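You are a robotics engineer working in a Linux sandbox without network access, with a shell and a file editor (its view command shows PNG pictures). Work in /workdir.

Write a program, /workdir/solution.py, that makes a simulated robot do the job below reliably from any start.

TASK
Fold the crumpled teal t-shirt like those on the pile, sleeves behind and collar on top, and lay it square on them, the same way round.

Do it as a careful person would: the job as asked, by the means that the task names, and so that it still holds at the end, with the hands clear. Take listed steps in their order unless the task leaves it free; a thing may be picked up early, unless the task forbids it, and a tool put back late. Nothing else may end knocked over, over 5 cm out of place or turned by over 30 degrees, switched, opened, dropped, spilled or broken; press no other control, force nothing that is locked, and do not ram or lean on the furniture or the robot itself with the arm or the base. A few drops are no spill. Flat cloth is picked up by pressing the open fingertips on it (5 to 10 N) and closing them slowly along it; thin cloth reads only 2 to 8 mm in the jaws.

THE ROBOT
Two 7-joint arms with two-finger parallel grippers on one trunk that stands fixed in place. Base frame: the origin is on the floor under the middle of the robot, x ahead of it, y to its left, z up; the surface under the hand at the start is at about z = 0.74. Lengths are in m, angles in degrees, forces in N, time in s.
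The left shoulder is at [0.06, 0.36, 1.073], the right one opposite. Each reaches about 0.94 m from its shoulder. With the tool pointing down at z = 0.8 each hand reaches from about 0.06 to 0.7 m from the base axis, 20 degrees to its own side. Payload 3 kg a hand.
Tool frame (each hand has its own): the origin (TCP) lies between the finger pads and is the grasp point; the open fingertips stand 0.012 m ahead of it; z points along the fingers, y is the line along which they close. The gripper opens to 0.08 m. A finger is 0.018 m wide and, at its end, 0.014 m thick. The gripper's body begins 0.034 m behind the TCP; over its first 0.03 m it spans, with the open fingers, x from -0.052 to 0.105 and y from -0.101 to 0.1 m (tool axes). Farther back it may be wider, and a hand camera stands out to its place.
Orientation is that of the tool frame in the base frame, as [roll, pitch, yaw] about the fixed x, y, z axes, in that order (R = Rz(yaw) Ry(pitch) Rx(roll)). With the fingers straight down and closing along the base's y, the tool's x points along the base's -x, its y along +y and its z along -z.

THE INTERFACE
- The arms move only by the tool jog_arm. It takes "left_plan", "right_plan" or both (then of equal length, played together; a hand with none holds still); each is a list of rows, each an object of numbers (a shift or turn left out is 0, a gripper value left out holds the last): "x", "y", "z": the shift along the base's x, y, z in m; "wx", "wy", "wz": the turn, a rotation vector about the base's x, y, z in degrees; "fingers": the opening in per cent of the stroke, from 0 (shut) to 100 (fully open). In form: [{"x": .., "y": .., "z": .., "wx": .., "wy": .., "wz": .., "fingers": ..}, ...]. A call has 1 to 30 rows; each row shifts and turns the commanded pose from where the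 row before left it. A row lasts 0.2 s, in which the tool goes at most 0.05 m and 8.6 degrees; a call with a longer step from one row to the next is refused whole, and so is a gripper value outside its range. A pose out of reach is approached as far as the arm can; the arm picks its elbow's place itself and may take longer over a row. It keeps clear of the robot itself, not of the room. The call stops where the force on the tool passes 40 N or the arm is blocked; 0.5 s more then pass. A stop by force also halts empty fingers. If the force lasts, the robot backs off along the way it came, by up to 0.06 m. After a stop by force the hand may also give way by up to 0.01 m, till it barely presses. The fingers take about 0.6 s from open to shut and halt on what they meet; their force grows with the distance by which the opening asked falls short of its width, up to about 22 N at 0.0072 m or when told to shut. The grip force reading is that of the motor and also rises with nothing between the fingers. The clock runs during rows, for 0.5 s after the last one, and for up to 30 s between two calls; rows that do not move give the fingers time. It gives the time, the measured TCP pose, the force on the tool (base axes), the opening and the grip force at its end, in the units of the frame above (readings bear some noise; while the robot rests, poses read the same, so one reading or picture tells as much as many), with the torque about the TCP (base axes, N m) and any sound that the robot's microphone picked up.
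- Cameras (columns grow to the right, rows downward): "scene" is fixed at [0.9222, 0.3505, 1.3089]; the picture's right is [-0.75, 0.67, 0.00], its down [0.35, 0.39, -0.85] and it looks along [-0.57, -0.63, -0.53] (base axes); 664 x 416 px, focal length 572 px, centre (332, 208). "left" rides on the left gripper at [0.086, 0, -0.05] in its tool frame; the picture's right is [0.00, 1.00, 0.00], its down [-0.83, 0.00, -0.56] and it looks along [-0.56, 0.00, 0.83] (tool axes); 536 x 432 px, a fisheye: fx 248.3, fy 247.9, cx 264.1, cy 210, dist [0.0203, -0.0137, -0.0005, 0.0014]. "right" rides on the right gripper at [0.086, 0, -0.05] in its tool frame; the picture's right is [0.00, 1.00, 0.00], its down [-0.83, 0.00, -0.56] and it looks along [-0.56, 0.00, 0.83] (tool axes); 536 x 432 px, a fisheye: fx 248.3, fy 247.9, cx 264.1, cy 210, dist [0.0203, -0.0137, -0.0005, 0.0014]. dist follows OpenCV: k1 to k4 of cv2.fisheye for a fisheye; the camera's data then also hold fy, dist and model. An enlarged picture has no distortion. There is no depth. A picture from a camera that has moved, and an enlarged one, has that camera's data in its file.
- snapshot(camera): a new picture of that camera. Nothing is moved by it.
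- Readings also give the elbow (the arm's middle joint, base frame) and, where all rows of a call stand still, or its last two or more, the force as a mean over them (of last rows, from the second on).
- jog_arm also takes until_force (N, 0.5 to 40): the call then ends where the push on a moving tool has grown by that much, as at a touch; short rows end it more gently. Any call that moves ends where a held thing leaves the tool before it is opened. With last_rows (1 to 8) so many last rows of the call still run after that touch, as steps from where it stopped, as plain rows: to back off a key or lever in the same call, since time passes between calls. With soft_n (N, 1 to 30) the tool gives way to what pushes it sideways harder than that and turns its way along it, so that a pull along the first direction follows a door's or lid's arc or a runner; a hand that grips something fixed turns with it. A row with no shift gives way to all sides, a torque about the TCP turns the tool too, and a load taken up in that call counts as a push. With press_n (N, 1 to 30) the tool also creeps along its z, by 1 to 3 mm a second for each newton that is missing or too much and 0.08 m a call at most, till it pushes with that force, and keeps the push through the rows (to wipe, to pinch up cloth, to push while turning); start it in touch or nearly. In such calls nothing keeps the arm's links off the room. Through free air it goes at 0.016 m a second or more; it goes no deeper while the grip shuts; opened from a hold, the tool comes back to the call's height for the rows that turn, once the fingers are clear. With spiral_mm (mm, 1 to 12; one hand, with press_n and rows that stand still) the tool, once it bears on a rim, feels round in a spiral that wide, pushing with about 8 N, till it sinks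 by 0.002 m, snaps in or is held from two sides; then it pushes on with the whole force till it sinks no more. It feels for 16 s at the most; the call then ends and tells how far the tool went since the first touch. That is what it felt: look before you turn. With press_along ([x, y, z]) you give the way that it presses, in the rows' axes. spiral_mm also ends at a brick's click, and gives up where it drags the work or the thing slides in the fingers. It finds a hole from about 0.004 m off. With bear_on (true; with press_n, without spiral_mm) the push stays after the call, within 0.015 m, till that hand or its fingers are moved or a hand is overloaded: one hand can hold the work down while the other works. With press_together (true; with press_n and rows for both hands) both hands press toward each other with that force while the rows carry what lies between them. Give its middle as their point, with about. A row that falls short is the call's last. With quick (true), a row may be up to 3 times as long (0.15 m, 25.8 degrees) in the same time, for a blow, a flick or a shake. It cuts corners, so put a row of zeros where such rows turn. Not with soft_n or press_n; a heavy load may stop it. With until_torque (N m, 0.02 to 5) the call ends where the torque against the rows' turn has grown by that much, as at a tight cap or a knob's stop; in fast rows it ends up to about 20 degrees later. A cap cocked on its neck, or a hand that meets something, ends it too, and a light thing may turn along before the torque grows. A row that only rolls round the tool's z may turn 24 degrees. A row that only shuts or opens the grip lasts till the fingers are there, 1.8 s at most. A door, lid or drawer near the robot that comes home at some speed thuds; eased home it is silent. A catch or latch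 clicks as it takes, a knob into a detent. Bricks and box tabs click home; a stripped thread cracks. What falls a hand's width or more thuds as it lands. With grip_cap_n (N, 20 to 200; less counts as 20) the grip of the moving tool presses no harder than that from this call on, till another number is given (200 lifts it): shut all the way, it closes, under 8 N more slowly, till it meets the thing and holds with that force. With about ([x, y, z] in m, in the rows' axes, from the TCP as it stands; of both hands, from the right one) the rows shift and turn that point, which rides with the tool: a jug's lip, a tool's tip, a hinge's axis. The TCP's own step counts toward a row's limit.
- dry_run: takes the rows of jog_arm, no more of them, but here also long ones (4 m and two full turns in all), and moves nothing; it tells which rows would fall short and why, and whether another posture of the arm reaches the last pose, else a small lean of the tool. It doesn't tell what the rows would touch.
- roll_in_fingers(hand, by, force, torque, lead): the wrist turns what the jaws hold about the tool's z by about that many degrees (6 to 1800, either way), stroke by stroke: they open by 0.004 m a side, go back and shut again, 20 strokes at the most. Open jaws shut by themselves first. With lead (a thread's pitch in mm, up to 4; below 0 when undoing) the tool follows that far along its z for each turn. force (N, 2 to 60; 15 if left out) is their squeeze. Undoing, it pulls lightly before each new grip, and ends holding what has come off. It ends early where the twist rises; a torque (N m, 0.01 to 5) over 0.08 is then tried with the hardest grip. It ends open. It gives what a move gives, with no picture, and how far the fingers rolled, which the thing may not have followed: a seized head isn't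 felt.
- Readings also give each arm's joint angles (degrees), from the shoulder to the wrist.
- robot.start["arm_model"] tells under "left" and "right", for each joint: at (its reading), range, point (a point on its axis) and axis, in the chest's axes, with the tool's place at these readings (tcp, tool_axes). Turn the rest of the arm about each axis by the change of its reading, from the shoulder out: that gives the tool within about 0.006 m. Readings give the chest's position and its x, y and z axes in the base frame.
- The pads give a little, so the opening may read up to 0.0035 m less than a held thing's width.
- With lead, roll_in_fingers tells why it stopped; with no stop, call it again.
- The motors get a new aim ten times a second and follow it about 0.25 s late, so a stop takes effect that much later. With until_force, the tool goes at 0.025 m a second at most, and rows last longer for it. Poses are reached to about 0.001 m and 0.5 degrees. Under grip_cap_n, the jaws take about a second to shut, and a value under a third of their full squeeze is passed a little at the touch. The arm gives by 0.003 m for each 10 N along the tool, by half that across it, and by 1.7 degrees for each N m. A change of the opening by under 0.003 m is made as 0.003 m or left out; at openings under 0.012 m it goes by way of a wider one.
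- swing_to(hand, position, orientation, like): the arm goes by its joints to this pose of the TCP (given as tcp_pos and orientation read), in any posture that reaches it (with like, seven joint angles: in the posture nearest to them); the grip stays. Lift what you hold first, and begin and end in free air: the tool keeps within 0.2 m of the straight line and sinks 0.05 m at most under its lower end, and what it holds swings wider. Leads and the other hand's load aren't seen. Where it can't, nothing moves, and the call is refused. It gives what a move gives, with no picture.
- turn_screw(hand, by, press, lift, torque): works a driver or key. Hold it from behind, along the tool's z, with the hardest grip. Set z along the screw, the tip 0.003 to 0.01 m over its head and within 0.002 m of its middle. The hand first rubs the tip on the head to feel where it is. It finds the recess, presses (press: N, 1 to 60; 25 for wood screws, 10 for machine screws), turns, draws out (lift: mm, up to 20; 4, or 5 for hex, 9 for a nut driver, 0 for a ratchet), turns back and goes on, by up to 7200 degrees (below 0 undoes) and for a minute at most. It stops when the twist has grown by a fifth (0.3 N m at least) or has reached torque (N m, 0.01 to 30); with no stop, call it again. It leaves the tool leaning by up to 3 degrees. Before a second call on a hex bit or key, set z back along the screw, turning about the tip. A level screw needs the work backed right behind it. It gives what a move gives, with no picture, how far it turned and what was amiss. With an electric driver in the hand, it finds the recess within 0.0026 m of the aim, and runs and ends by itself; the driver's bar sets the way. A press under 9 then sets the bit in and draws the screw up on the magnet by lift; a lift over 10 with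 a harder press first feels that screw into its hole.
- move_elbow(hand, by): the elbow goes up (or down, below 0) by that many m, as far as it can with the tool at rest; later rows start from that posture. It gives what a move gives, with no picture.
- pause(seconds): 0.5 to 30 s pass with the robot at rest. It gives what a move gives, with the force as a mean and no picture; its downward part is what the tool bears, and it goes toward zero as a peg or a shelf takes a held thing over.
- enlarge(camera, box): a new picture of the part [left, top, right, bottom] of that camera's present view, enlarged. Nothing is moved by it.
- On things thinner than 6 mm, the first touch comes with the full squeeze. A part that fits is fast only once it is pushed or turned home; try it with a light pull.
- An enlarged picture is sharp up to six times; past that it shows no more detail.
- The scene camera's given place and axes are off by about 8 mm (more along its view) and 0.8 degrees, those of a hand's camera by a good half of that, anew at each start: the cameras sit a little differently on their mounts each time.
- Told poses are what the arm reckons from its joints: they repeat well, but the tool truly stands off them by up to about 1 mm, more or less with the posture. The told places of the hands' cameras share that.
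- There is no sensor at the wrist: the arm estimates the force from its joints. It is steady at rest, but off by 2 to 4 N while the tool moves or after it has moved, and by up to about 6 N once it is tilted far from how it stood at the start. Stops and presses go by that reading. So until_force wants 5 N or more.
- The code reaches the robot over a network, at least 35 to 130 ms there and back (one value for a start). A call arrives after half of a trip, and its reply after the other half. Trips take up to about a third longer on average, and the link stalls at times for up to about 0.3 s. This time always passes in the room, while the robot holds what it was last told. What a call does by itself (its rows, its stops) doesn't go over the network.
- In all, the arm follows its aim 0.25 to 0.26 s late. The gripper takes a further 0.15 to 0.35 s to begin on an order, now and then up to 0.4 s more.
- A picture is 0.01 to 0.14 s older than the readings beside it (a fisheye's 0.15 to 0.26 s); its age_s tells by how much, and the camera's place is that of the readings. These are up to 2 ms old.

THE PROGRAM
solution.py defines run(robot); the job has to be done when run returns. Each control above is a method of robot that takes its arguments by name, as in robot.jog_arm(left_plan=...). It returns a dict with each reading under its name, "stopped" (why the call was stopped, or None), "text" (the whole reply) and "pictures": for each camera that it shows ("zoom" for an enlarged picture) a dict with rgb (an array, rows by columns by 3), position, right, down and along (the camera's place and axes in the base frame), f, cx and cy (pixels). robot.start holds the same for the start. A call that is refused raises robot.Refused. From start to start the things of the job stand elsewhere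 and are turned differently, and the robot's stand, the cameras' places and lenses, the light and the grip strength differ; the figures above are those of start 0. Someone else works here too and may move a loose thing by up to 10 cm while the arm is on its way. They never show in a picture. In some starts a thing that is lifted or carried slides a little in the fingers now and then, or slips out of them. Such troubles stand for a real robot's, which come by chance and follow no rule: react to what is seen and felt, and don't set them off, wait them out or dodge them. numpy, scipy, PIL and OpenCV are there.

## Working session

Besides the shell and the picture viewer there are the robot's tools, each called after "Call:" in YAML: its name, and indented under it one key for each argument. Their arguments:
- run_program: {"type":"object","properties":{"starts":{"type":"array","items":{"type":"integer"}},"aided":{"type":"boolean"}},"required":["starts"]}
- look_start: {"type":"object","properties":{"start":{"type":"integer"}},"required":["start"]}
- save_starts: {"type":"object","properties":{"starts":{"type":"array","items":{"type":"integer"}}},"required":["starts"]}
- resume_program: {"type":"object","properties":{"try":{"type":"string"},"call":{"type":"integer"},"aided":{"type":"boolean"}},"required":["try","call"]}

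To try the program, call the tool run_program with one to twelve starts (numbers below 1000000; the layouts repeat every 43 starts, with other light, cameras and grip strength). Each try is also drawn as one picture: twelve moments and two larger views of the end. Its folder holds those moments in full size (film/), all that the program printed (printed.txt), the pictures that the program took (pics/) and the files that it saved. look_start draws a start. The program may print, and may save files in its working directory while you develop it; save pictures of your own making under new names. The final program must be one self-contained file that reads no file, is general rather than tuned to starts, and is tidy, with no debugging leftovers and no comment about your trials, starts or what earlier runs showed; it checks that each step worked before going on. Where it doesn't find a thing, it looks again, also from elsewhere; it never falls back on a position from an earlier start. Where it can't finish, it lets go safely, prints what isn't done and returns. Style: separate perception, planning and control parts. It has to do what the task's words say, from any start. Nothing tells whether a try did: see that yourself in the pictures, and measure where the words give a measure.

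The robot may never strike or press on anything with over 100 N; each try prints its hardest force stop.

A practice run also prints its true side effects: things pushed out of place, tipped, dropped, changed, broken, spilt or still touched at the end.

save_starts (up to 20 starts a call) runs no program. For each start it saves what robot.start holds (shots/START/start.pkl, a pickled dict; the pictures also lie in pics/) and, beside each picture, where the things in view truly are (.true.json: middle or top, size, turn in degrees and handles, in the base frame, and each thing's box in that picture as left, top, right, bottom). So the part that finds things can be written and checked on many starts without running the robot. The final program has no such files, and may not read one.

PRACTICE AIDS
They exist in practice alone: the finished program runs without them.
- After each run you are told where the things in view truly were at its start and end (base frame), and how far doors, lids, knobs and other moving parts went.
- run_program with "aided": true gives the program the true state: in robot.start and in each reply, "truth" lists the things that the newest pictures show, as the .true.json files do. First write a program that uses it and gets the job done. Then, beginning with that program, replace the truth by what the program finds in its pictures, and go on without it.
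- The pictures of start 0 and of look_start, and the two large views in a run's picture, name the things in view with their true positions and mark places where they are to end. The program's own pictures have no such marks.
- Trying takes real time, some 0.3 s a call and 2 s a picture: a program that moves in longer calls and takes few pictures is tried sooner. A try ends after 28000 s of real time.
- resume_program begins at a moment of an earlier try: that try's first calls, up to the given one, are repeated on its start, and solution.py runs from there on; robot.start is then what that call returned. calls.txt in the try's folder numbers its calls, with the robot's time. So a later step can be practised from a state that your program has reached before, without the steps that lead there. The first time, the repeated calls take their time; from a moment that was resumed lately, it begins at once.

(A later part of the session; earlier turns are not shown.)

View /workdir/view/a.png

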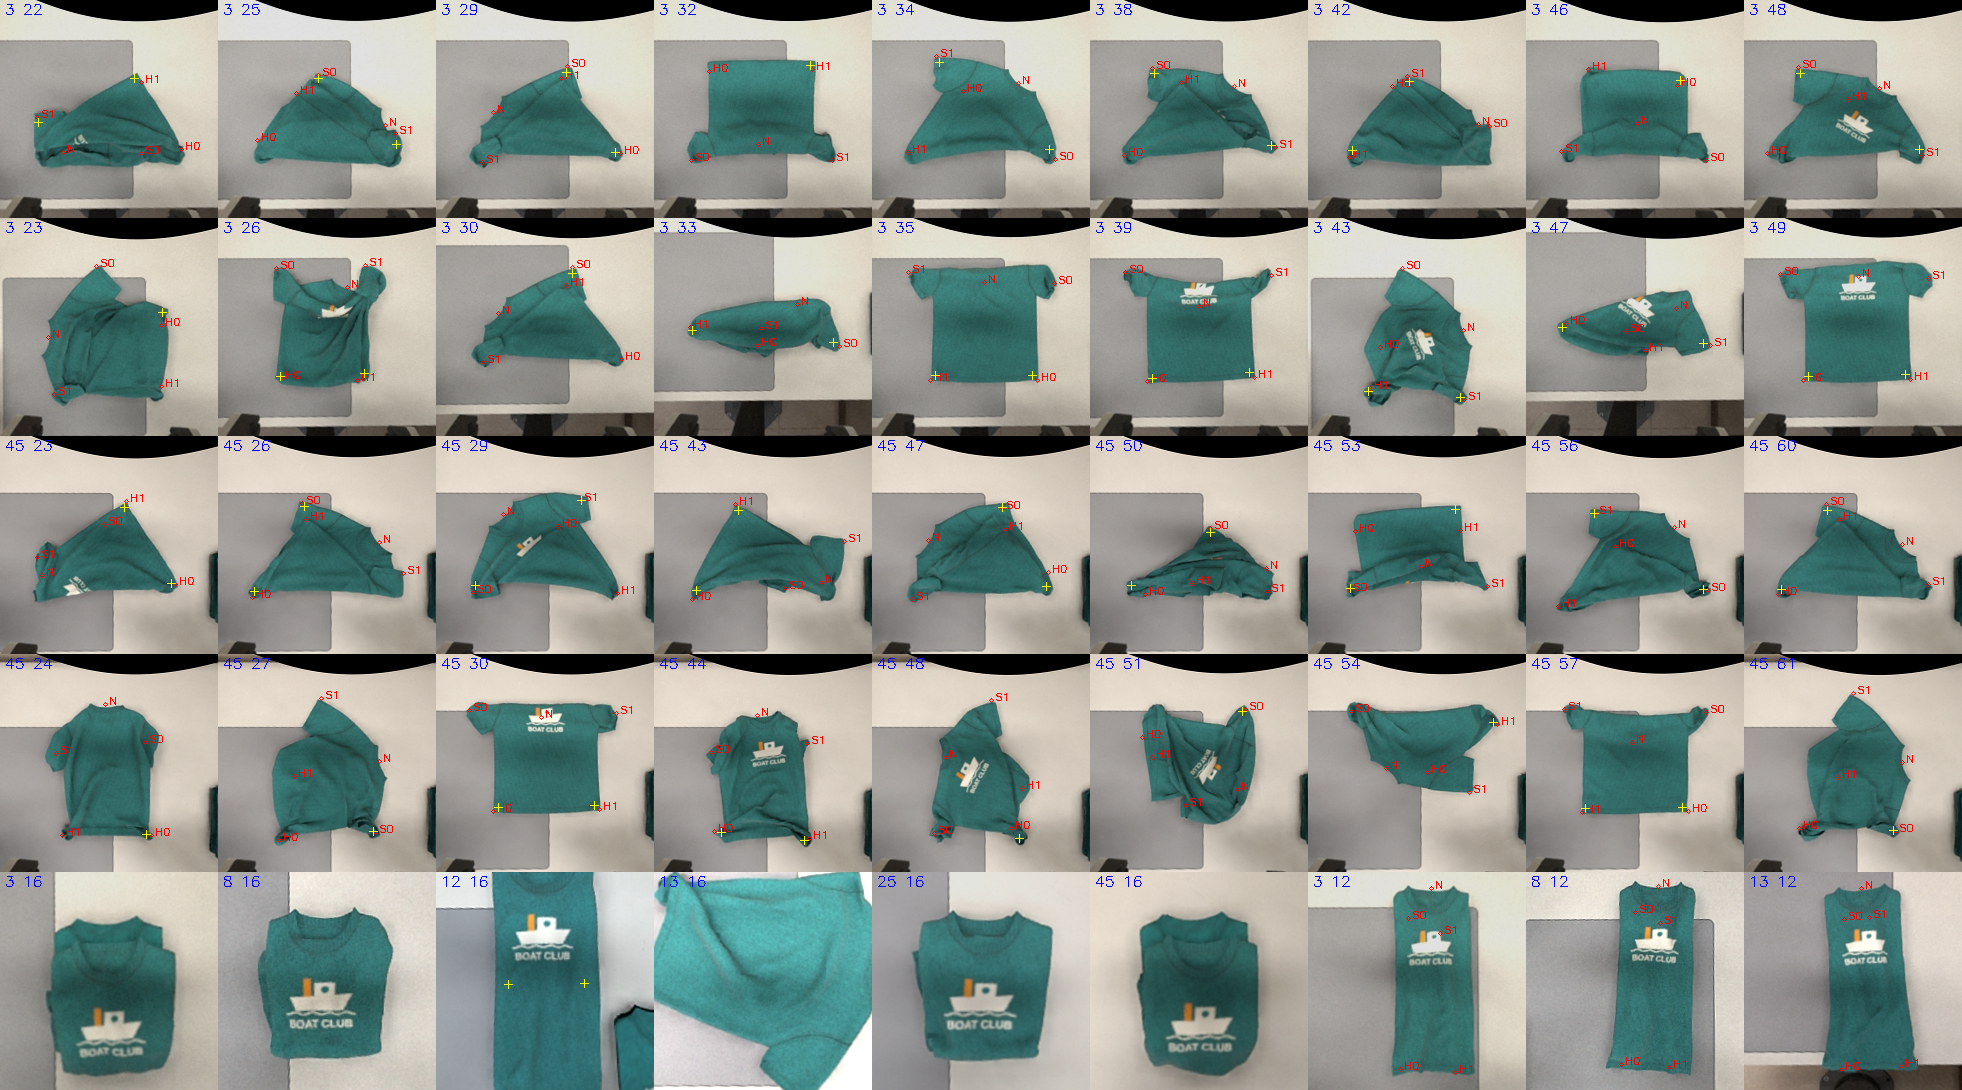

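```bash
cd /workdir; wc -l p/*.py; cat build.sh; cat p/a_head.py p/b_perc.py
```

```text
   61 p/a_head.py
  203 p/b_perc.py
  284 p/c_plan.py
  134 p/d_ctrl.py
  305 p/e_job.py
   30 p/z_dbg.py
 1017 total
cat p/a_head.py p/b_perc.py p/c_plan.py p/d_ctrl.py p/e_job.py p/z_dbg.py $1 > solution.py && python3 -m py_compile solution.py
"""Fold a crumpled t-shirt like those on the pile and lay it square on them.

The shirt is hung and laid down until it lies flat and face up, and its sides
are folded under. Picked up across its middle it hangs doubled, and is laid
so on the pile. That takes both hands, so the pile is first slid within their
reach, and afterwards back to where it stood.
"""
import pickle, time  #DBG

import cv2
import numpy as np
from scipy import ndimage, optimize
from scipy.spatial.transform import Rotation

HANDS = ("left", "right")
SIDE = {"left": 1, "right": -1}
OTHER = {"left": "right", "right": "left"}
TABLE_Z = 0.74
FINGERTIP = 0.014  # the TCP's height over what the fingertips rest on
TOUCH_Z = TABLE_Z + FINGERTIP
SHIRT_LENGTH, SHIRT_WIDTH = 0.43, 0.31


class Trouble(Exception):
    """A step did not work out."""


def unit(v):
    v = np.asarray(v, float)
    return v / max(np.linalg.norm(v), 1e-9)


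def distance(a, b):
    return np.linalg.norm(np.subtract(a, b), axis=-1)


def heading(v):
    return float(np.degrees(np.arctan2(v[1], v[0])))


def direction(degrees):
    return np.array([np.cos(np.radians(degrees)), np.sin(np.radians(degrees))])


def wrap(degrees):
    return (degrees + 180.0) % 360.0 - 180.0


class Frame:
    """Axes on the table: v runs along a shirt towards its collar, u to the left of that."""

    def __init__(self, origin, yaw):
        self.origin, self.yaw = np.asarray(origin, float), yaw
        self.up, self.left = direction(yaw), direction(yaw + 90)

    def at(self, u, v):
        return self.origin + u * self.left + v * self.up

    def local(self, points):
        return (points - self.origin) @ np.array([self.left, self.up]).T


# ---------------------------------------------------------------- perception

CELL = 0.002
ORIGIN = np.array([0.1, -0.9])
SHAPE = (500, 750)
GRID = ORIGIN + CELL * np.stack(np.indices(SHAPE), -1)


def project(picture, points):
    """Pixels at which a fisheye picture shows points of the base frame."""
    d = points - picture["position"]
    x, y, z = d @ picture["right"], d @ picture["down"], d @ picture["along"]
    r = np.hypot(x, y) + 1e-12
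    t = np.arctan2(r, z)
    t = t * np.polyval([*picture["dist"][::-1], 1.0], t * t)
    return np.stack([picture["cx"] + picture["f"] * t * x / r,
                     picture["cy"] + picture["fy"] * t * y / r], -1)


def top_view(picture, z):
    """The picture redrawn on GRID, as if all that it shows lay at height z."""
    uv = project(picture, np.dstack([GRID, np.full(SHAPE, z)])).astype(np.float32)
    return cv2.remap(picture["rgb"], uv[..., 0], uv[..., 1], cv2.INTER_LINEAR)


def remounted(picture, error):
    """The picture with its camera shifted (m) and turned (rad) in its own axes."""
    axes = np.array([picture["right"], picture["down"], picture["along"]])
    right, down, along = Rotation.from_rotvec(error[3:]).as_matrix().T @ axes
    return dict(picture, position=picture["position"] + error[:3] @ axes, right=right, down=down, along=along)


def calibrate(pictures, pixels, guess, z):
    """How the camera truly sits on its mount, from one point at height z seen in all pictures; the worst misfit."""
    spread = np.array([0.004] * 3 + [0.008] * 3)

    def misfit(v):
        off = [project(remounted(p, v[:6]), np.array([*v[6:], z])) - px for p, px in zip(pictures, pixels)]
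        return np.concatenate([np.ravel(off) / 0.3, v[:6] / spread])

    fit = optimize.least_squares(misfit, [0] * 6 + [*guess], x_scale=0.01, loss="soft_l1", f_scale=2.0)
    return fit.x[:6], 0.3 * np.abs(fit.fun[:-6]).max()


def morph(mask, operation, radius):
    n = 2 * int(round(radius / CELL)) + 1
    disc = cv2.getStructuringElement(cv2.MORPH_ELLIPSE, (n, n))
    return cv2.morphologyEx(mask.astype(np.uint8), operation, disc) > 0


def teal_mask(view):
    r, g, b = cv2.GaussianBlur(view.astype(np.float32), (0, 0), 0.7).transpose(2, 0, 1)
    return morph((g - r > 0.22 * g + 2) & (b - r > 0.15 * b) & (b < 1.35 * g), cv2.MORPH_OPEN, 0.002)


class Cloth:
    """The silhouette of a teal thing seen from above, and the light print on it."""

    def __init__(self, view, mask):
        self.mask = mask
        self.points = GRID[mask]
        self.middle = self.points.mean(0)
        self.area = len(self.points) * CELL ** 2
        contours, _ = cv2.findContours(mask.astype(np.uint8), cv2.RETR_EXTERNAL, cv2.CHAIN_APPROX_NONE)
        self.rim = ORIGIN + CELL * max(contours, key=len)[:, 0, ::-1]
        red, green = view[mask][:, 0].astype(float), view[mask][:, 1].astype(float)
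        light = np.clip((red - np.median(red) - 0.25 * np.median(green)) / (0.8 * np.median(green)), 0, 1)
        light *= morph(mask, cv2.MORPH_ERODE, 0.008)[mask]
        self.printed = light.sum() * CELL ** 2 > 0.0004
        self.print_middle = light @ self.points / max(light.sum(), 1e-9)

    def tip(self, point, radius=0.03):
        """The outward direction at a point of the rim, and how sharp the rim is there (0.5: a right angle)."""
        near = self.points[distance(self.points, point) < radius]
        return unit(point - near.mean(0)), 1 - len(near) * CELL ** 2 / (0.5 * np.pi * radius ** 2)

    def tips(self):
        """The corners of the rim, sharpest first."""
        found = []
        for sharpness, index in sorted(((self.tip(p)[1], k) for k, p in enumerate(self.rim[::2])), reverse=True):
            point = self.rim[2 * index]
            if (sharpness > 0.15 or not found) and all(distance(point, q) > 0.05 for q in found):
                found.append(point)
        return found

    def farthest(self, towards):
        reach = self.rim @ unit(towards)
        lead = self.rim[reach > reach.max() - 0.003]
        lead = lead[distance(lead, self.rim[reach.argmax()]) < 0.02]
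        return lead[distance(lead, lead.mean(0)).argmin()]

    def off_rim(self, a, b):
        """How far the line from a to b strays from the rim."""
        return max(distance(self.rim, p).min() for p in np.linspace(a, b, 15))

    def span(self, frame, u=None, v=None):
        """Where the cloth begins and ends along the line of a frame with the given u, or the given v."""
        local = frame.local(self.points)
        line = local[np.abs(local[:, 1] - v) < 0.004, 0] if u is None else local[np.abs(local[:, 0] - u) < 0.004, 1]
        if not len(line):
            raise Trouble("the shirt does not lie where it should")
        return line.min(), line.max()

    def box(self):
        """The frame at the middle of the rectangle round it, and that rectangle's length and width."""
        middle, size, turn = cv2.minAreaRect((self.rim * 1000).astype(np.float32))
        if turn > 45:
            size, turn = size[::-1], turn - 90
        return Frame(np.array(middle) / 1000, turn), np.array(size) / 1000 + CELL

    def shape(self):
        """Its length, its width and the place of the print within them."""
        frame, size = self.box()
        return np.array([*size, *frame.local(self.print_middle)])


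def find_cloths(picture, z, hidden=None):
    """The teal things in a picture, largest first; hidden masks a part of GRID."""
    view = top_view(picture, z)
    mask = ndimage.binary_fill_holes(teal_mask(view))
    if hidden is not None:
        mask = morph(mask & ~hidden, cv2.MORPH_OPEN, 0.004)
    labels, _ = ndimage.label(mask)
    areas = np.bincount(labels.ravel()) * CELL ** 2
    return [Cloth(view, labels == k) for k in np.argsort(-areas) if k and areas[k] > 0.008]


def footprint(picture, z, frame, size, top):
    """The part of a top view at height z that a block on the table covers."""
    corners = np.array([frame.at(u, v) for u in (-size[1] / 2, size[1] / 2) for v in (-size[0] / 2, size[0] / 2)])
    eye = picture["position"]
    seen = [eye[:2] + (corners - eye[:2]) * (eye[2] - z) / (eye[2] - height) for height in (TABLE_Z, top)]
    mask = np.zeros(SHAPE, np.uint8)
    hull = cv2.convexHull(np.round((np.vstack(seen) - ORIGIN)[:, ::-1] / CELL).astype(np.int32))
    return cv2.fillConvexPoly(mask, hull, 1) > 0


def find_folded(picture, z, near, within, hidden=None):
    """The folded, printed shirt that lies nearest to a point, or None."""
    def is_folded(cloth):
        size = cloth.box()[1]
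        return cloth.printed and cloth.area > 0.8 * size.prod() and 0.14 < size.min() and size.max() < 0.3

    found = [c for c in find_cloths(picture, z, hidden) if is_folded(c) and distance(c.middle, near) < within]
    return min(found, key=lambda c: distance(c.middle, near), default=None)


def front_edge(picture, behind):
    """The x of the table's front edge: the first step of colour from a point on it towards the robot."""
    view = top_view(picture, TABLE_Z)
    band = np.abs(GRID[0, :, 1] - behind[1]) < 0.1
    covered = morph(teal_mask(view), cv2.MORPH_DILATE, 0.012)
    shade = np.log(np.where(covered[..., None], np.nan, view + 10.0))[:, band]
    steps = np.abs(np.median(np.nan_to_num(shade[5:] - shade[:-5]), axis=1)).sum(1)
    xs = GRID[:-5, 0, 0] + 2.5 * CELL
    first = np.flatnonzero((steps > 0.18) & (xs < behind[0]))
    if not len(first):
        return None
    rows = np.arange(max(first[-1] - 5, 0), first[-1] + 1)
    return float(xs[rows[steps[rows].argmax()]])


def find_hem(cloth):
    """The hem's two corners (the left one first, looking towards the collar), or None."""
    best, best_misfit = None, 0.03
    tips = cloth.tips()
    for a in tips:
        for b in tips:
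            if abs(distance(a, b) - SHIRT_WIDTH) < 0.045:
                frame = Frame((a + b) / 2, heading(a - b) - 90)
                misfit = max(cloth.off_rim(a, b), *(cloth.off_rim(p, p + 0.12 * frame.up) for p in (a, b)))
                if misfit < best_misfit and frame.local(cloth.middle)[1] > 0.12:
                    best, best_misfit = (a, b), misfit
    return best


def flat_frame(cloth, hem):
    """The frame at the hem's middle if the shirt lies flat and face up with its sleeves out, else None."""
    middle = (hem[0] + hem[1]) / 2
    rough = Frame(middle, heading(cloth.print_middle - middle))
    middle = rough.at(np.mean([cloth.span(rough, v=v) for v in (0.03, 0.06, 0.09)]), 0)
    u, v = rough.local(cloth.rim).T
    halves = [(s * u > 0.02) & (s * u < 0.09) for s in (1, -1)]
    collar = [cloth.rim[np.argmax(v + half)] for half in halves]
    frame = Frame(middle, heading(sum(collar) / 2 - middle))
    u, v = frame.local(cloth.rim).T
    widths = [np.ptp(cloth.span(frame, v=level)) for level in (0.04, 0.1, 0.16, 0.22)]
    checks = (all(abs(frame.local(tip)[1] - SHIRT_LENGTH) < 0.025 for tip in collar),
              abs(distance(*collar) - 0.11) < 0.03,
              abs(frame.local(cloth.print_middle)[0]) < 0.014,
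              np.abs(np.subtract(widths, SHIRT_WIDTH)).max() < 0.025,
              min(u[v > 0.25].max(), -u[v > 0.25].min()) > SHIRT_WIDTH / 2 + 0.008)
    note('  flat', checks, np.array([frame.local(t) for t in collar]), frame.local(cloth.print_middle), np.array(widths), u.max(), u.min(), frame.origin, frame.yaw)  #DBG
    return frame if all(checks) else None


def strip_frame(strip):
    """The frame at the hem's middle of a shirt whose sides are folded under."""
    rough = Frame(strip.middle, 0)
    low, high = (rough.at(np.mean(strip.span(rough, v=v)), v) for v in (-0.1, 0.14))
    rough = Frame(low, heading(high - low))
    return Frame(rough.at(0, strip.span(rough, u=0)[0]), rough.yaw)
```

```bash
cd /workdir; cat p/c_plan.py p/d_ctrl.py
```

```text
# ------------------------------------------------------------------ planning
# A pose is [x, y, z, yaw, lean x, lean y]: the fingers point down, turned by
# yaw, and then lean by so many degrees towards the base's x and y.
# A path is a list of {hand: pose}.

SHOULDER = {hand: np.array([0.06, 0.36 * SIDE[hand], 1.073]) for hand in HANDS}
ARM_SPAN, WRIST_OFFSET, HAND_LENGTH = (0.235, 0.708), 0.088, 0.207
FARTHEST_X = 0.862  # up to here a hand can fold cloth across the robot's middle
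FINGERS_DOWN = Rotation.from_euler("y", 180, degrees=True)


def rotation(pose):
    lean = Rotation.from_rotvec([pose[5], -pose[4], 0], degrees=True)
    return lean * Rotation.from_euler("z", pose[3], degrees=True) * FINGERS_DOWN


def pose_of(hand, position, orientation):
    turn = Rotation.from_euler("xyz", orientation, degrees=True)
    fingers = turn.apply([0, 0, 1])
    lean = unit(fingers[:2]) * np.degrees(np.arccos(np.clip(-fingers[2], -1, 1)))
    upright = Rotation.from_rotvec([-lean[1], lean[0], 0], degrees=True) * turn
    middle = -45.0 * SIDE[hand]
    yaw = middle + wrap(heading(upright.apply([0, 1, 0])) - 90 - middle)
    return np.array([*position, yaw, *lean])


def overreach(hand, pose):
    """1 if a pose is too far for the arm, -1 if it is too near its shoulder, else 0."""
    fingers = rotation(pose).apply([0, 0, 1])
    arm = pose[:3] - HAND_LENGTH * fingers - SHOULDER[hand]
    along = arm @ fingers
    span = np.hypot(along, np.linalg.norm(arm - along * fingers) - WRIST_OFFSET)
    return int(span > ARM_SPAN[1]) - int(span < ARM_SPAN[0])


def reach_for(hand, point, yaw, lean=(0, 0), level=False):
    """The pose that reaches a point with the least extra lean; with level, both fingertips stay equally high."""
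    pose = np.array([*point, yaw, *lean], float)
    away = unit((pose[:3] - SHOULDER[hand])[:2])
    if level and abs(away @ direction(yaw)) > 0.5:
        away = direction(yaw) * np.sign(away @ direction(yaw))
    away *= overreach(hand, pose)
    while overreach(hand, pose) and np.linalg.norm(pose[4:]) < 48:
        pose[4:] += 2 * away
    return pose


def clears_table(pose):
    """Whether the gripper's body stays above fingertips that rest on the table."""
    corners = [[x, y, -0.046] for x in (-0.035, 0.105) for y in (-0.04, 0.04)] + \
              [[x, y, -0.046] for x in (-0.035, 0.035) for y in (-0.1, 0.1)]
    return rotation(pose).apply(corners)[:, 2].min() > 0.004


def yaw_margin(hand, point, yaw):
    """Degrees left to the wrist's stop."""
    middle = heading(np.asarray(point)[:2] - SHOULDER[hand][:2]) - 45 * SIDE[hand]
    return min(164 - abs(yaw - middle), 175 - abs(yaw + 45 * SIDE[hand]))


def posture(model, hand, pose, swivel):
    """Joint angles for a pose with the elbow turned outward by swivel, but not sticking out to the side."""
    rest, points, axes = (np.array(model[key]) for key in ("at", "point", "axis"))
    chest = np.array([0, 0, SHOULDER[hand][2]])
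    limit = max(abs(SHOULDER[hand][1]), SIDE[hand] * pose[1] - 0.15)

    def misfit(joints):
        turn, shift = Rotation.identity(), chest
        for k, angle in enumerate(joints - rest):
            if k == 3:
                elbow = turn.apply(points[k]) + shift
            turned = turn * Rotation.from_rotvec(axes[k] * angle, degrees=True)
            turn, shift = turned, shift + turn.apply(points[k]) - turned.apply(points[k])
        tool = turn * Rotation.from_matrix(np.transpose(model["tool_axes"]))
        outside = max(SIDE[hand] * elbow[1] - limit, 0)
        return [*1000 * (turn.apply(model["tcp"]) + shift - pose[:3]),
                *5 * (tool * rotation(pose).inv()).as_rotvec(degrees=True), 200 * outside, 0.03 * (joints[2] - swivel)]

    low, high = np.array(model["range"]).T
    inward = -SIDE[hand] * heading(pose[:3] - SHOULDER[hand])
    guess = np.clip([inward, 10, 0, 110, 0, 70, inward + SIDE[hand] * pose[3]], low + 1, high - 1)
    return optimize.least_squares(misfit, guess, bounds=(low, high), max_nfev=60).x


def look_pose(point, height, yaw):
    """Pose of the right hand with its camera over a point and looking nearly straight down."""
    pose = np.array([0, 0, 0, yaw, *(-20 * direction(yaw))], float)
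    camera = np.array([*(point + 0.02 * direction(yaw)), TABLE_Z + height])
    pose[:3] = camera - rotation(pose).apply([0.086, 0, -0.05])
    while overreach("right", pose):
        pose[:2] -= 0.01 * overreach("right", pose) * unit((pose[:3] - SHOULDER["right"])[:2])
    return pose


class Site:
    """The pile, and the parts of the table that the work uses."""

    def __init__(self, pile, top, edge):
        self.pile, self.size = pile.box()
        self.print_place = self.pile.local(pile.print_middle)
        self.top, self.edge = top, edge
        self.home = None  # where the pile belongs, while it stands elsewhere
        self.loaded = False  # whether the shirt was taken to the pile
        self.overhang = np.zeros(2)  # how far the shirt on the pile shifts the middle of its outline
        self.near_x = max(edge + 0.03, 0.44)
        self.hem_x = max(edge - 0.005, min(self.pile.origin[0] - 0.055, 0.45))
        self.clear_y = self.pile.origin[1] + self.size[1] / 2 + 0.04
        self.shirt = np.array([self.pile.origin[0], self.clear_y + 0.15])  # where to look for it

    def suits(self, frame):
        """Whether a flat shirt with this frame lies where it can be folded."""
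        x, y = frame.origin
        return abs(frame.yaw) < 7 and abs(y) < 0.04 and max(self.hem_x - 0.025, self.edge - 0.02) < x < self.hem_x + 0.022


class Grip:
    """A place to pinch. The jaws close across yaw; inward points to more cloth."""

    def __init__(self, hand, point, yaw, inward, lean=(0, 0), turn=0.0):
        self.hand, self.point, self.yaw, self.inward, self.lean = hand, point, yaw, inward, lean
        self.turn = turn  # how far the hand turns once the cloth hangs

    def pose(self, z, by=0.0):
        return reach_for(self.hand, [*(self.point + by), z], self.yaw, self.lean, level=True)

    def reachable(self):
        pose = self.pose(TOUCH_Z)
        return not overreach(self.hand, pose) and clears_table(pose)


def tip_grip(cloth, hand, tip, final):
    """The grip on a tip of the cloth that is to point along the heading final once it hangs."""
    outward, _ = cloth.tip(tip)
    turn = wrap(final - heading(outward))
    grips = [Grip(hand, tip - 0.012 * outward, heading(outward) + 90 * k, -outward, turn=turn) for k in range(-5, 6, 2)]

    def merit(grip):
        margin = min(yaw_margin(hand, tip, grip.yaw), yaw_margin(hand, [0.5, 0.15 * SIDE[hand]], grip.yaw + turn))
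        return min(margin, 5), grip.reachable(), margin

    return max(grips, key=merit)


def pair_grips(cloth, tips, final):
    """Grips on two tips, the left hand's first; they are to point along final and its mirror image."""
    return [tip_grip(cloth, hand, tip, final * SIDE[hand]) for hand, tip in zip(HANDS, tips)]


def can_take(grips):
    """Whether the hands reach a pair of grips without crossing."""
    return all(grip.reachable() for grip in grips) and unit(grips[0].point - grips[1].point)[1] > -0.45


def hanging_grip(cloth, first=None):
    """The grip by which the right hand hangs the shirt: a given tip, else the sharpest on its own side."""
    rim = cloth.rim[::3]
    rim = sorted(rim, key=lambda p: cloth.tip(p)[1] + (p[1] < cloth.middle[1]), reverse=True)
    for tip in ([] if first is None else [first]) + rim:
        grip = tip_grip(cloth, "right", tip, 90)
        if grip.reachable():
            return grip
    raise Trouble("the shirt is out of reach")


def apex_pair(cloth):
    """Of a shirt folded along its diagonal: two neighbouring corners, and whether they are the hem's."""
    left, right = cloth.farthest([0, 1]), cloth.farthest([0, -1])
    apex = cloth.farthest([1, 0])
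    for pair in ((left, apex), (apex, right)):
        if abs(distance(*pair) - SHIRT_WIDTH) < 0.04 and cloth.off_rim(*pair) < 0.022:
            return pair, True
    if distance(apex, right) > distance(apex, left):
        return (cloth.farthest([1, 0.4]), right), False
    return (left, cloth.farthest([1, -0.4])), False


def trailing_paths(site, grip):
    """Two paths: hang the shirt from one hand, then trail it out to the left."""
    x, y, yaw = site.near_x + 0.1, site.clear_y, grip.yaw + grip.turn
    lift = [grip.pose(TOUCH_Z + 0.2, [0, 0.03]), reach_for(grip.hand, [x, y + 0.1, TABLE_Z + 0.54], grip.yaw)]
    lay = [reach_for(grip.hand, [x, y + aside, TABLE_Z + up], yaw) for aside, up in ((0.1, 0.54), (0, 0.48), (0.5, 0.025))]
    return [{grip.hand: pose} for pose in lift], [{grip.hand: pose} for pose in lay]


def laying_paths(site, grips, y, drop, sense, end_x):
    """Two paths: hang the shirt between the hands, then lay it down moving along sense * x to end_x."""
    left, right = (grip.point for grip in grips)
    half = (distance(left, right) - 0.01) / 2

    def held(middle, z, share=1.0):
        across = direction(90 + (1 - share) * wrap(heading(left - right) - 90))
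        return {g.hand: reach_for(g.hand, [*(middle + SIDE[g.hand] * half * across), z], g.yaw + share * g.turn)
                for g in grips}

    start, middle = (left + right) / 2, np.array([site.near_x + 0.13, y])
    lift = [held(start + (middle - start) * t, TOUCH_Z + 0.08 + drop * t, t) for t in (0, 0.33, 0.67, 1)]
    high, x = TABLE_Z + drop + 0.03, max(end_x - sense * (drop + 0.04), site.edge + 0.01)
    while any(overreach(hand, pose) or np.linalg.norm(pose[4:]) > 44 for hand, pose in held([x, y], high).items()):
        x += 0.005 * np.sign(middle[0] - x)
    line = np.linspace([x, y, high], [end_x, y, TOUCH_Z + 0.006], 5)
    return lift, [held(p[:2], p[2]) for p in line]


def side_fold(site, cloth, frame, far, widths):
    """Grips and paths that fold one side under, along a line with these half widths at hem and shoulder."""
    near, inward = OTHER[far], -SIDE[far] * frame.left
    u_hem, u_shoulder = SIDE[far] * np.asarray(widths)
    shoulder = frame.at(u_shoulder, cloth.span(frame, u=0.93 * u_shoulder)[1] - 0.014)
    hem = frame.at(u_hem, cloth.span(frame, u=u_hem)[0] + 0.013)
    shoulder -= max(shoulder[0] - FARTHEST_X, 0) * frame.up
    hem += max(site.edge + 0.014 - hem[0], 0) * frame.up
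    grips = [Grip(far, shoulder, frame.yaw - 180 * SIDE[far], -frame.up), Grip(near, hem, frame.yaw, frame.up)]
    lifts = {far: 0.125, near: 0.175 - widths[0]}

    def at(aside, up, share=0.0, rise=0.0):
        return {g.hand: g.pose(TOUCH_Z + up + rise * lifts[g.hand], (aside + share * lifts[g.hand]) * inward) for g in grips}

    fold = [at(0, 0, 0.375, 0.5), at(0, 0, 0.75, 1), at(0.035, 0, 0.95, 1), at(0.02, 0.022), at(0.006, 0.008)]
    return grips, fold, [at(-0.015, 0.018), at(-0.02, 0.11)]


def stacking(site, strip, frame):
    """Grips and paths that hang the strip from its middle and lay it, doubled, on the pile."""
    length = site.size[0]
    v = frame.local(strip.rim)[:, 1].max() - length
    edges = strip.span(frame, v=v)
    crease = Frame(frame.at(np.mean(edges), v), frame.yaw)
    half = max(np.ptp(edges) / 2 - 0.031, 0.049)  # so far in that the jaws also hold the flaps beneath
    grips = [Grip(hand, crease.at(SIDE[hand] * half, 0), crease.yaw - 90 * SIDE[hand], np.zeros(2),
                  lean=-14 * SIDE[hand] * crease.left) for hand in HANDS]

    def at(place, ahead, up, inward=22):
        for lean in range(0, 42, 2):
            poses = {hand: np.array([*place.at(SIDE[hand] * half, ahead), TOUCH_Z + up, place.yaw - 90 * SIDE[hand],
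                                     *(lean * place.up - inward * SIDE[hand] * place.left)]) for hand in HANDS}
            if all(overreach(hand, pose) <= 0 for hand, pose in poses.items()):
                return poses
        raise Trouble("the pile is out of the hands' reach")

    pile, rise, hang = site.pile, site.top - TABLE_Z, length - 0.025
    end = 0.038 - length / 2
    carry = [at(crease, 0.01, 0.1, 14), at(crease, 0.02, rise + hang + 0.015), at(pile, end + hang, rise + hang + 0.015),
             at(pile, end + 0.55 * hang, rise + 0.55 * hang), at(pile, end + 0.02, rise + 0.04), at(pile, end, rise + 0.014)]
    return grips, carry, [at(pile, end - 0.02, rise + 0.024), at(pile, end - 0.025, rise + 0.11)]


def patting_path(site):
    """A path on which the right hand's open fingertips pat down the shirt on the pile."""
    spots = [(u, v) for v in (-0.075, -0.035, 0.005, 0.045) for u in (-0.022, 0.022)]
    stops = [(spots[0], 0.12), *((spot, up) for spot in spots for up in (0.07, 0.024, 0.07)), (spots[-1], 0.12)]
    return [{"right": reach_for("right", [*site.pile.at(*spot), site.top + up], site.pile.yaw)} for spot, up in stops]


def beside(site, strip):
    """Where both hands reach the pile: next to the strip, and not too far out."""
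    x = site.pile.origin[0] if site.pile.origin[0] < 0.675 else 0.645
    return np.array([x, strip.rim[np.abs(strip.rim[:, 0] - x) < 0.13, 1].min() - 0.025 - site.size[1] / 2])


def pushing(site, towards):
    """The right hand's pose for pushing the pile, as a function of how far it has pushed and how high it is.

    At a loaded pile the fingers lean, so that the hand stays clear of the shirt on top."""
    lean, gap = (30, 0.013) if site.loaded else (0, 0.009)
    touch = site.pile.origin - towards * (np.abs(towards) @ site.size / 2 + gap)
    yaw = max(heading(towards) + np.array([-180, 180]), key=lambda yaw: yaw_margin("right", touch, yaw))

    def at(ahead, up=0.0):
        point = [*(touch + ahead * towards), TOUCH_Z + 0.004 + up]
        return {"right": reach_for("right", point, yaw, lean * towards, level=True)}

    return at


def clearing(site, fallen):
    """A grip on the shirt that lies on the pile or has fallen by it, the height there, and a path to heap it up aside."""
    if fallen:
        grip, floor = hanging_grip(fallen, fallen.rim[distance(fallen.rim, site.pile.origin).argmax()]), TOUCH_Z
    else:
        grip, floor = Grip("right", site.pile.at(0, -0.05), site.pile.yaw + 90, site.pile.up), site.top + FINGERTIP
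    x, y = site.near_x + 0.1, min(site.pile.origin[1] + 0.32, 0.1)
    heap = [reach_for("right", [x, y - aside, TABLE_Z + up], grip.yaw) for aside, up in ((0, 0.54), (0, 0.3), (0.02, 0.08))]
    return grip, floor, [{"right": pose} for pose in (grip.pose(TABLE_Z + 0.3), *heap)]

# ------------------------------------------------------------------- control

ROW_KEYS = ("x", "y", "z", "wx", "wy", "wz")
FULLY_OPEN = 0.08
PARK = {hand: np.array([0.36, 0.06 + 0.36 * SIDE[hand], 1.1, -45 * SIDE[hand], 0, 0]) for hand in HANDS}


class Arms:
    """Moves the two arms along paths and keeps their newest readings."""

    def __init__(self, robot):
        self.robot = robot
        self.state = robot.start
        self.mount_error = np.zeros(6)

    def pose(self, hand):
        return pose_of(hand, self.state[hand + "_tcp_pos"], self.state[hand + "_orientation"])

    def holds(self, hand):
        return 0.0004 < self.state[hand + "_grip_width"] < 0.015

    def jog(self, plans, **options):
        self.state = self.robot.jog_arm(**{hand + "_plan": rows for hand, rows in plans.items()}, **options)
        log(self, options)  #DBG
        if self.state["stopped"] and "until_force" not in options:
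            raise Trouble(self.state["stopped"])

    def follow(self, path, step=0.045, opening=None, **options):
        """Takes the hands along a path in rows of at most step."""
        here = {hand: self.pose(hand) for hand in path[0]}
        plans = {hand: [] for hand in here}
        for goals in path:
            moves = {hand: goals[hand] - here[hand] for hand in here}
            count = max(int(np.ceil(max(np.linalg.norm(m[:3]) / step, np.linalg.norm(m[3:]) / 8.3, 1)))
                        for m in moves.values())
            for hand, move in moves.items():
                for _ in range(count):
                    after = here[hand] + move / count
                    turn = (rotation(after) * rotation(here[hand]).inv()).as_rotvec(degrees=True)
                    row = dict(zip(ROW_KEYS, map(float, [*move[:3] / count, *turn])))
                    plans[hand].append(row if opening is None else dict(row, fingers=100 * opening / FULLY_OPEN))
                    here[hand] = after
        for first in range(0, len(plans[hand]), 30):
            self.jog({hand: rows[first:first + 30] for hand, rows in plans.items()}, **options)
            if self.state["stopped"]:
                return
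        for hand, goal in here.items():
            if distance(self.pose(hand)[:3], goal[:3]) > 0.015:
                raise Trouble(f"the {hand} arm fell short")

    def open(self, hands, opening):
        self.jog({hand: [{"fingers": 100 * opening / FULLY_OPEN}] for hand in hands})

    def rise(self, hands, z):
        poses = {hand: self.pose(hand) for hand in hands}
        self.follow([{hand: reach_for(hand, [*p[:2], max(z, p[2])], p[3], p[4:]) for hand, p in poses.items()}])

    def travel(self, hand, pose, swivel=0):
        """Swings an arm through free air into a posture that keeps its elbow off the room and the other arm."""
        joints = posture(self.robot.start["arm_model"][hand], hand, pose, swivel)
        try:
            self.state = self.robot.swing_to(hand=hand, position=pose[:3].tolist(), like=joints.tolist(),
                                             orientation=rotation(pose).as_euler("xyz", degrees=True).tolist())
        except self.robot.Refused:
            self.follow([{hand: pose}])
        log(self, f'swing {hand} {joints.round().tolist()} ' + str(np.round(self.state[hand + "_joint angles"]).tolist()))  #DBG
        if self.state["stopped"]:
            raise Trouble(self.state["stopped"])

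    def park(self, hand):
        if distance(self.pose(hand)[:3], PARK[hand][:3]) > 0.02:
            self.travel(hand, PARK[hand])

    def pinch(self, grips, opening, floor=TOUCH_Z, swivel=0):
        """Presses the open fingertips on the cloth and closes them; after a miss, tries further in."""
        mark(*[g.point for g in grips])  #DBG
        order = sorted(grips, key=lambda grip: grip.point[0] + 0.1 * (grip.hand == "right"), reverse=True)
        if order[0].hand == "left":
            self.park("right")
        for grip in order:
            self.travel(grip.hand, grip.pose(floor + 0.13), swivel)
        self.follow([{grip.hand: grip.pose(floor + 0.04) for grip in grips}], step=0.025, opening=opening)
        for depth in (0, 0.008, 0.016):
            self.follow([{grip.hand: grip.pose(floor + 0.007, depth * grip.inward) for grip in grips}], until_force=12)
            self.jog({grip.hand: [{}] * 4 + [{"fingers": 0}] for grip in grips}, press_n=7)
            note('  pinch', {g.hand: (self.pose(g.hand).round(3).tolist(), self.state[g.hand + "_grip_width"]) for g in grips})  #DBG
            grips = [grip for grip in grips if not self.holds(grip.hand)]
            if not grips:
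                return
            self.follow([{grip.hand: grip.pose(floor + 0.025) for grip in grips}], opening=opening)
        raise Trouble("the fingers caught no cloth")

    def shake(self, axis, stroke=0.14):
        steps = [stroke / 2, -stroke, stroke, -stroke, stroke, -stroke / 2]
        self.jog({hand: [{axis: step} for step in steps] for hand in HANDS}, quick=True)

    def feel(self, point, above):
        """The height of what the right hand's fingertips meet on their way down from a height above a point."""
        self.travel("right", reach_for("right", [*point, above + 0.08], 0))
        self.follow([{"right": reach_for("right", [*point, above], 0)}], opening=0.04)
        self.follow([{"right": reach_for("right", [*point, TOUCH_Z], 0)}], step=0.004, until_force=6)
        z = self.pose("right")[2] - FINGERTIP
        note('felt', z, self.state['right_wrist_force'])  #DBG
        self.rise(["right"], above + 0.08)
        return z

    def lower(self):
        """Lets what the hands hold down to the table."""
        poses = {hand: self.pose(hand) for hand in HANDS if self.holds(hand)}
        if any(pose[2] > TOUCH_Z + 0.11 for pose in poses.values()):
            self.follow([{hand: reach_for(hand, [*p[:2], TOUCH_Z + 0.11], p[3], p[4:]) for hand, p in poses.items()}])

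    def let_go(self):
        """Puts down what the hands hold and takes them away, as far as that can be done."""
        nearer, farther = sorted(HANDS, key=lambda hand: self.pose(hand)[0])
        for step in (self.lower, lambda: self.open(HANDS, 0.03), lambda: self.rise(HANDS, TOUCH_Z + 0.16),
                     lambda: self.park(nearer), lambda: self.park(farther)):
            try:
                step()
            except (Trouble, self.robot.Refused) as trouble:
                print(f"Letting go: {trouble}.")

    def look(self, point, height=0.45, yaw=175):
        """A picture from above a point, taken by the right hand's camera."""
        for hand in ("right", "left") if self.pose("left")[0] > self.pose("right")[0] + 0.15 else ("left",):
            self.park(hand)
        self.travel("right", look_pose(np.asarray(point), height, yaw))
        self.open(["right"], FULLY_OPEN)
        reply = self.robot.snapshot(camera="right")
        picture = remounted(reply["pictures"]["right"], self.mount_error)
        keep(None, dict(reply, pictures={'right': dict(picture, centre=np.round(point, 2))}), 'right')  #DBG
        return picture
```

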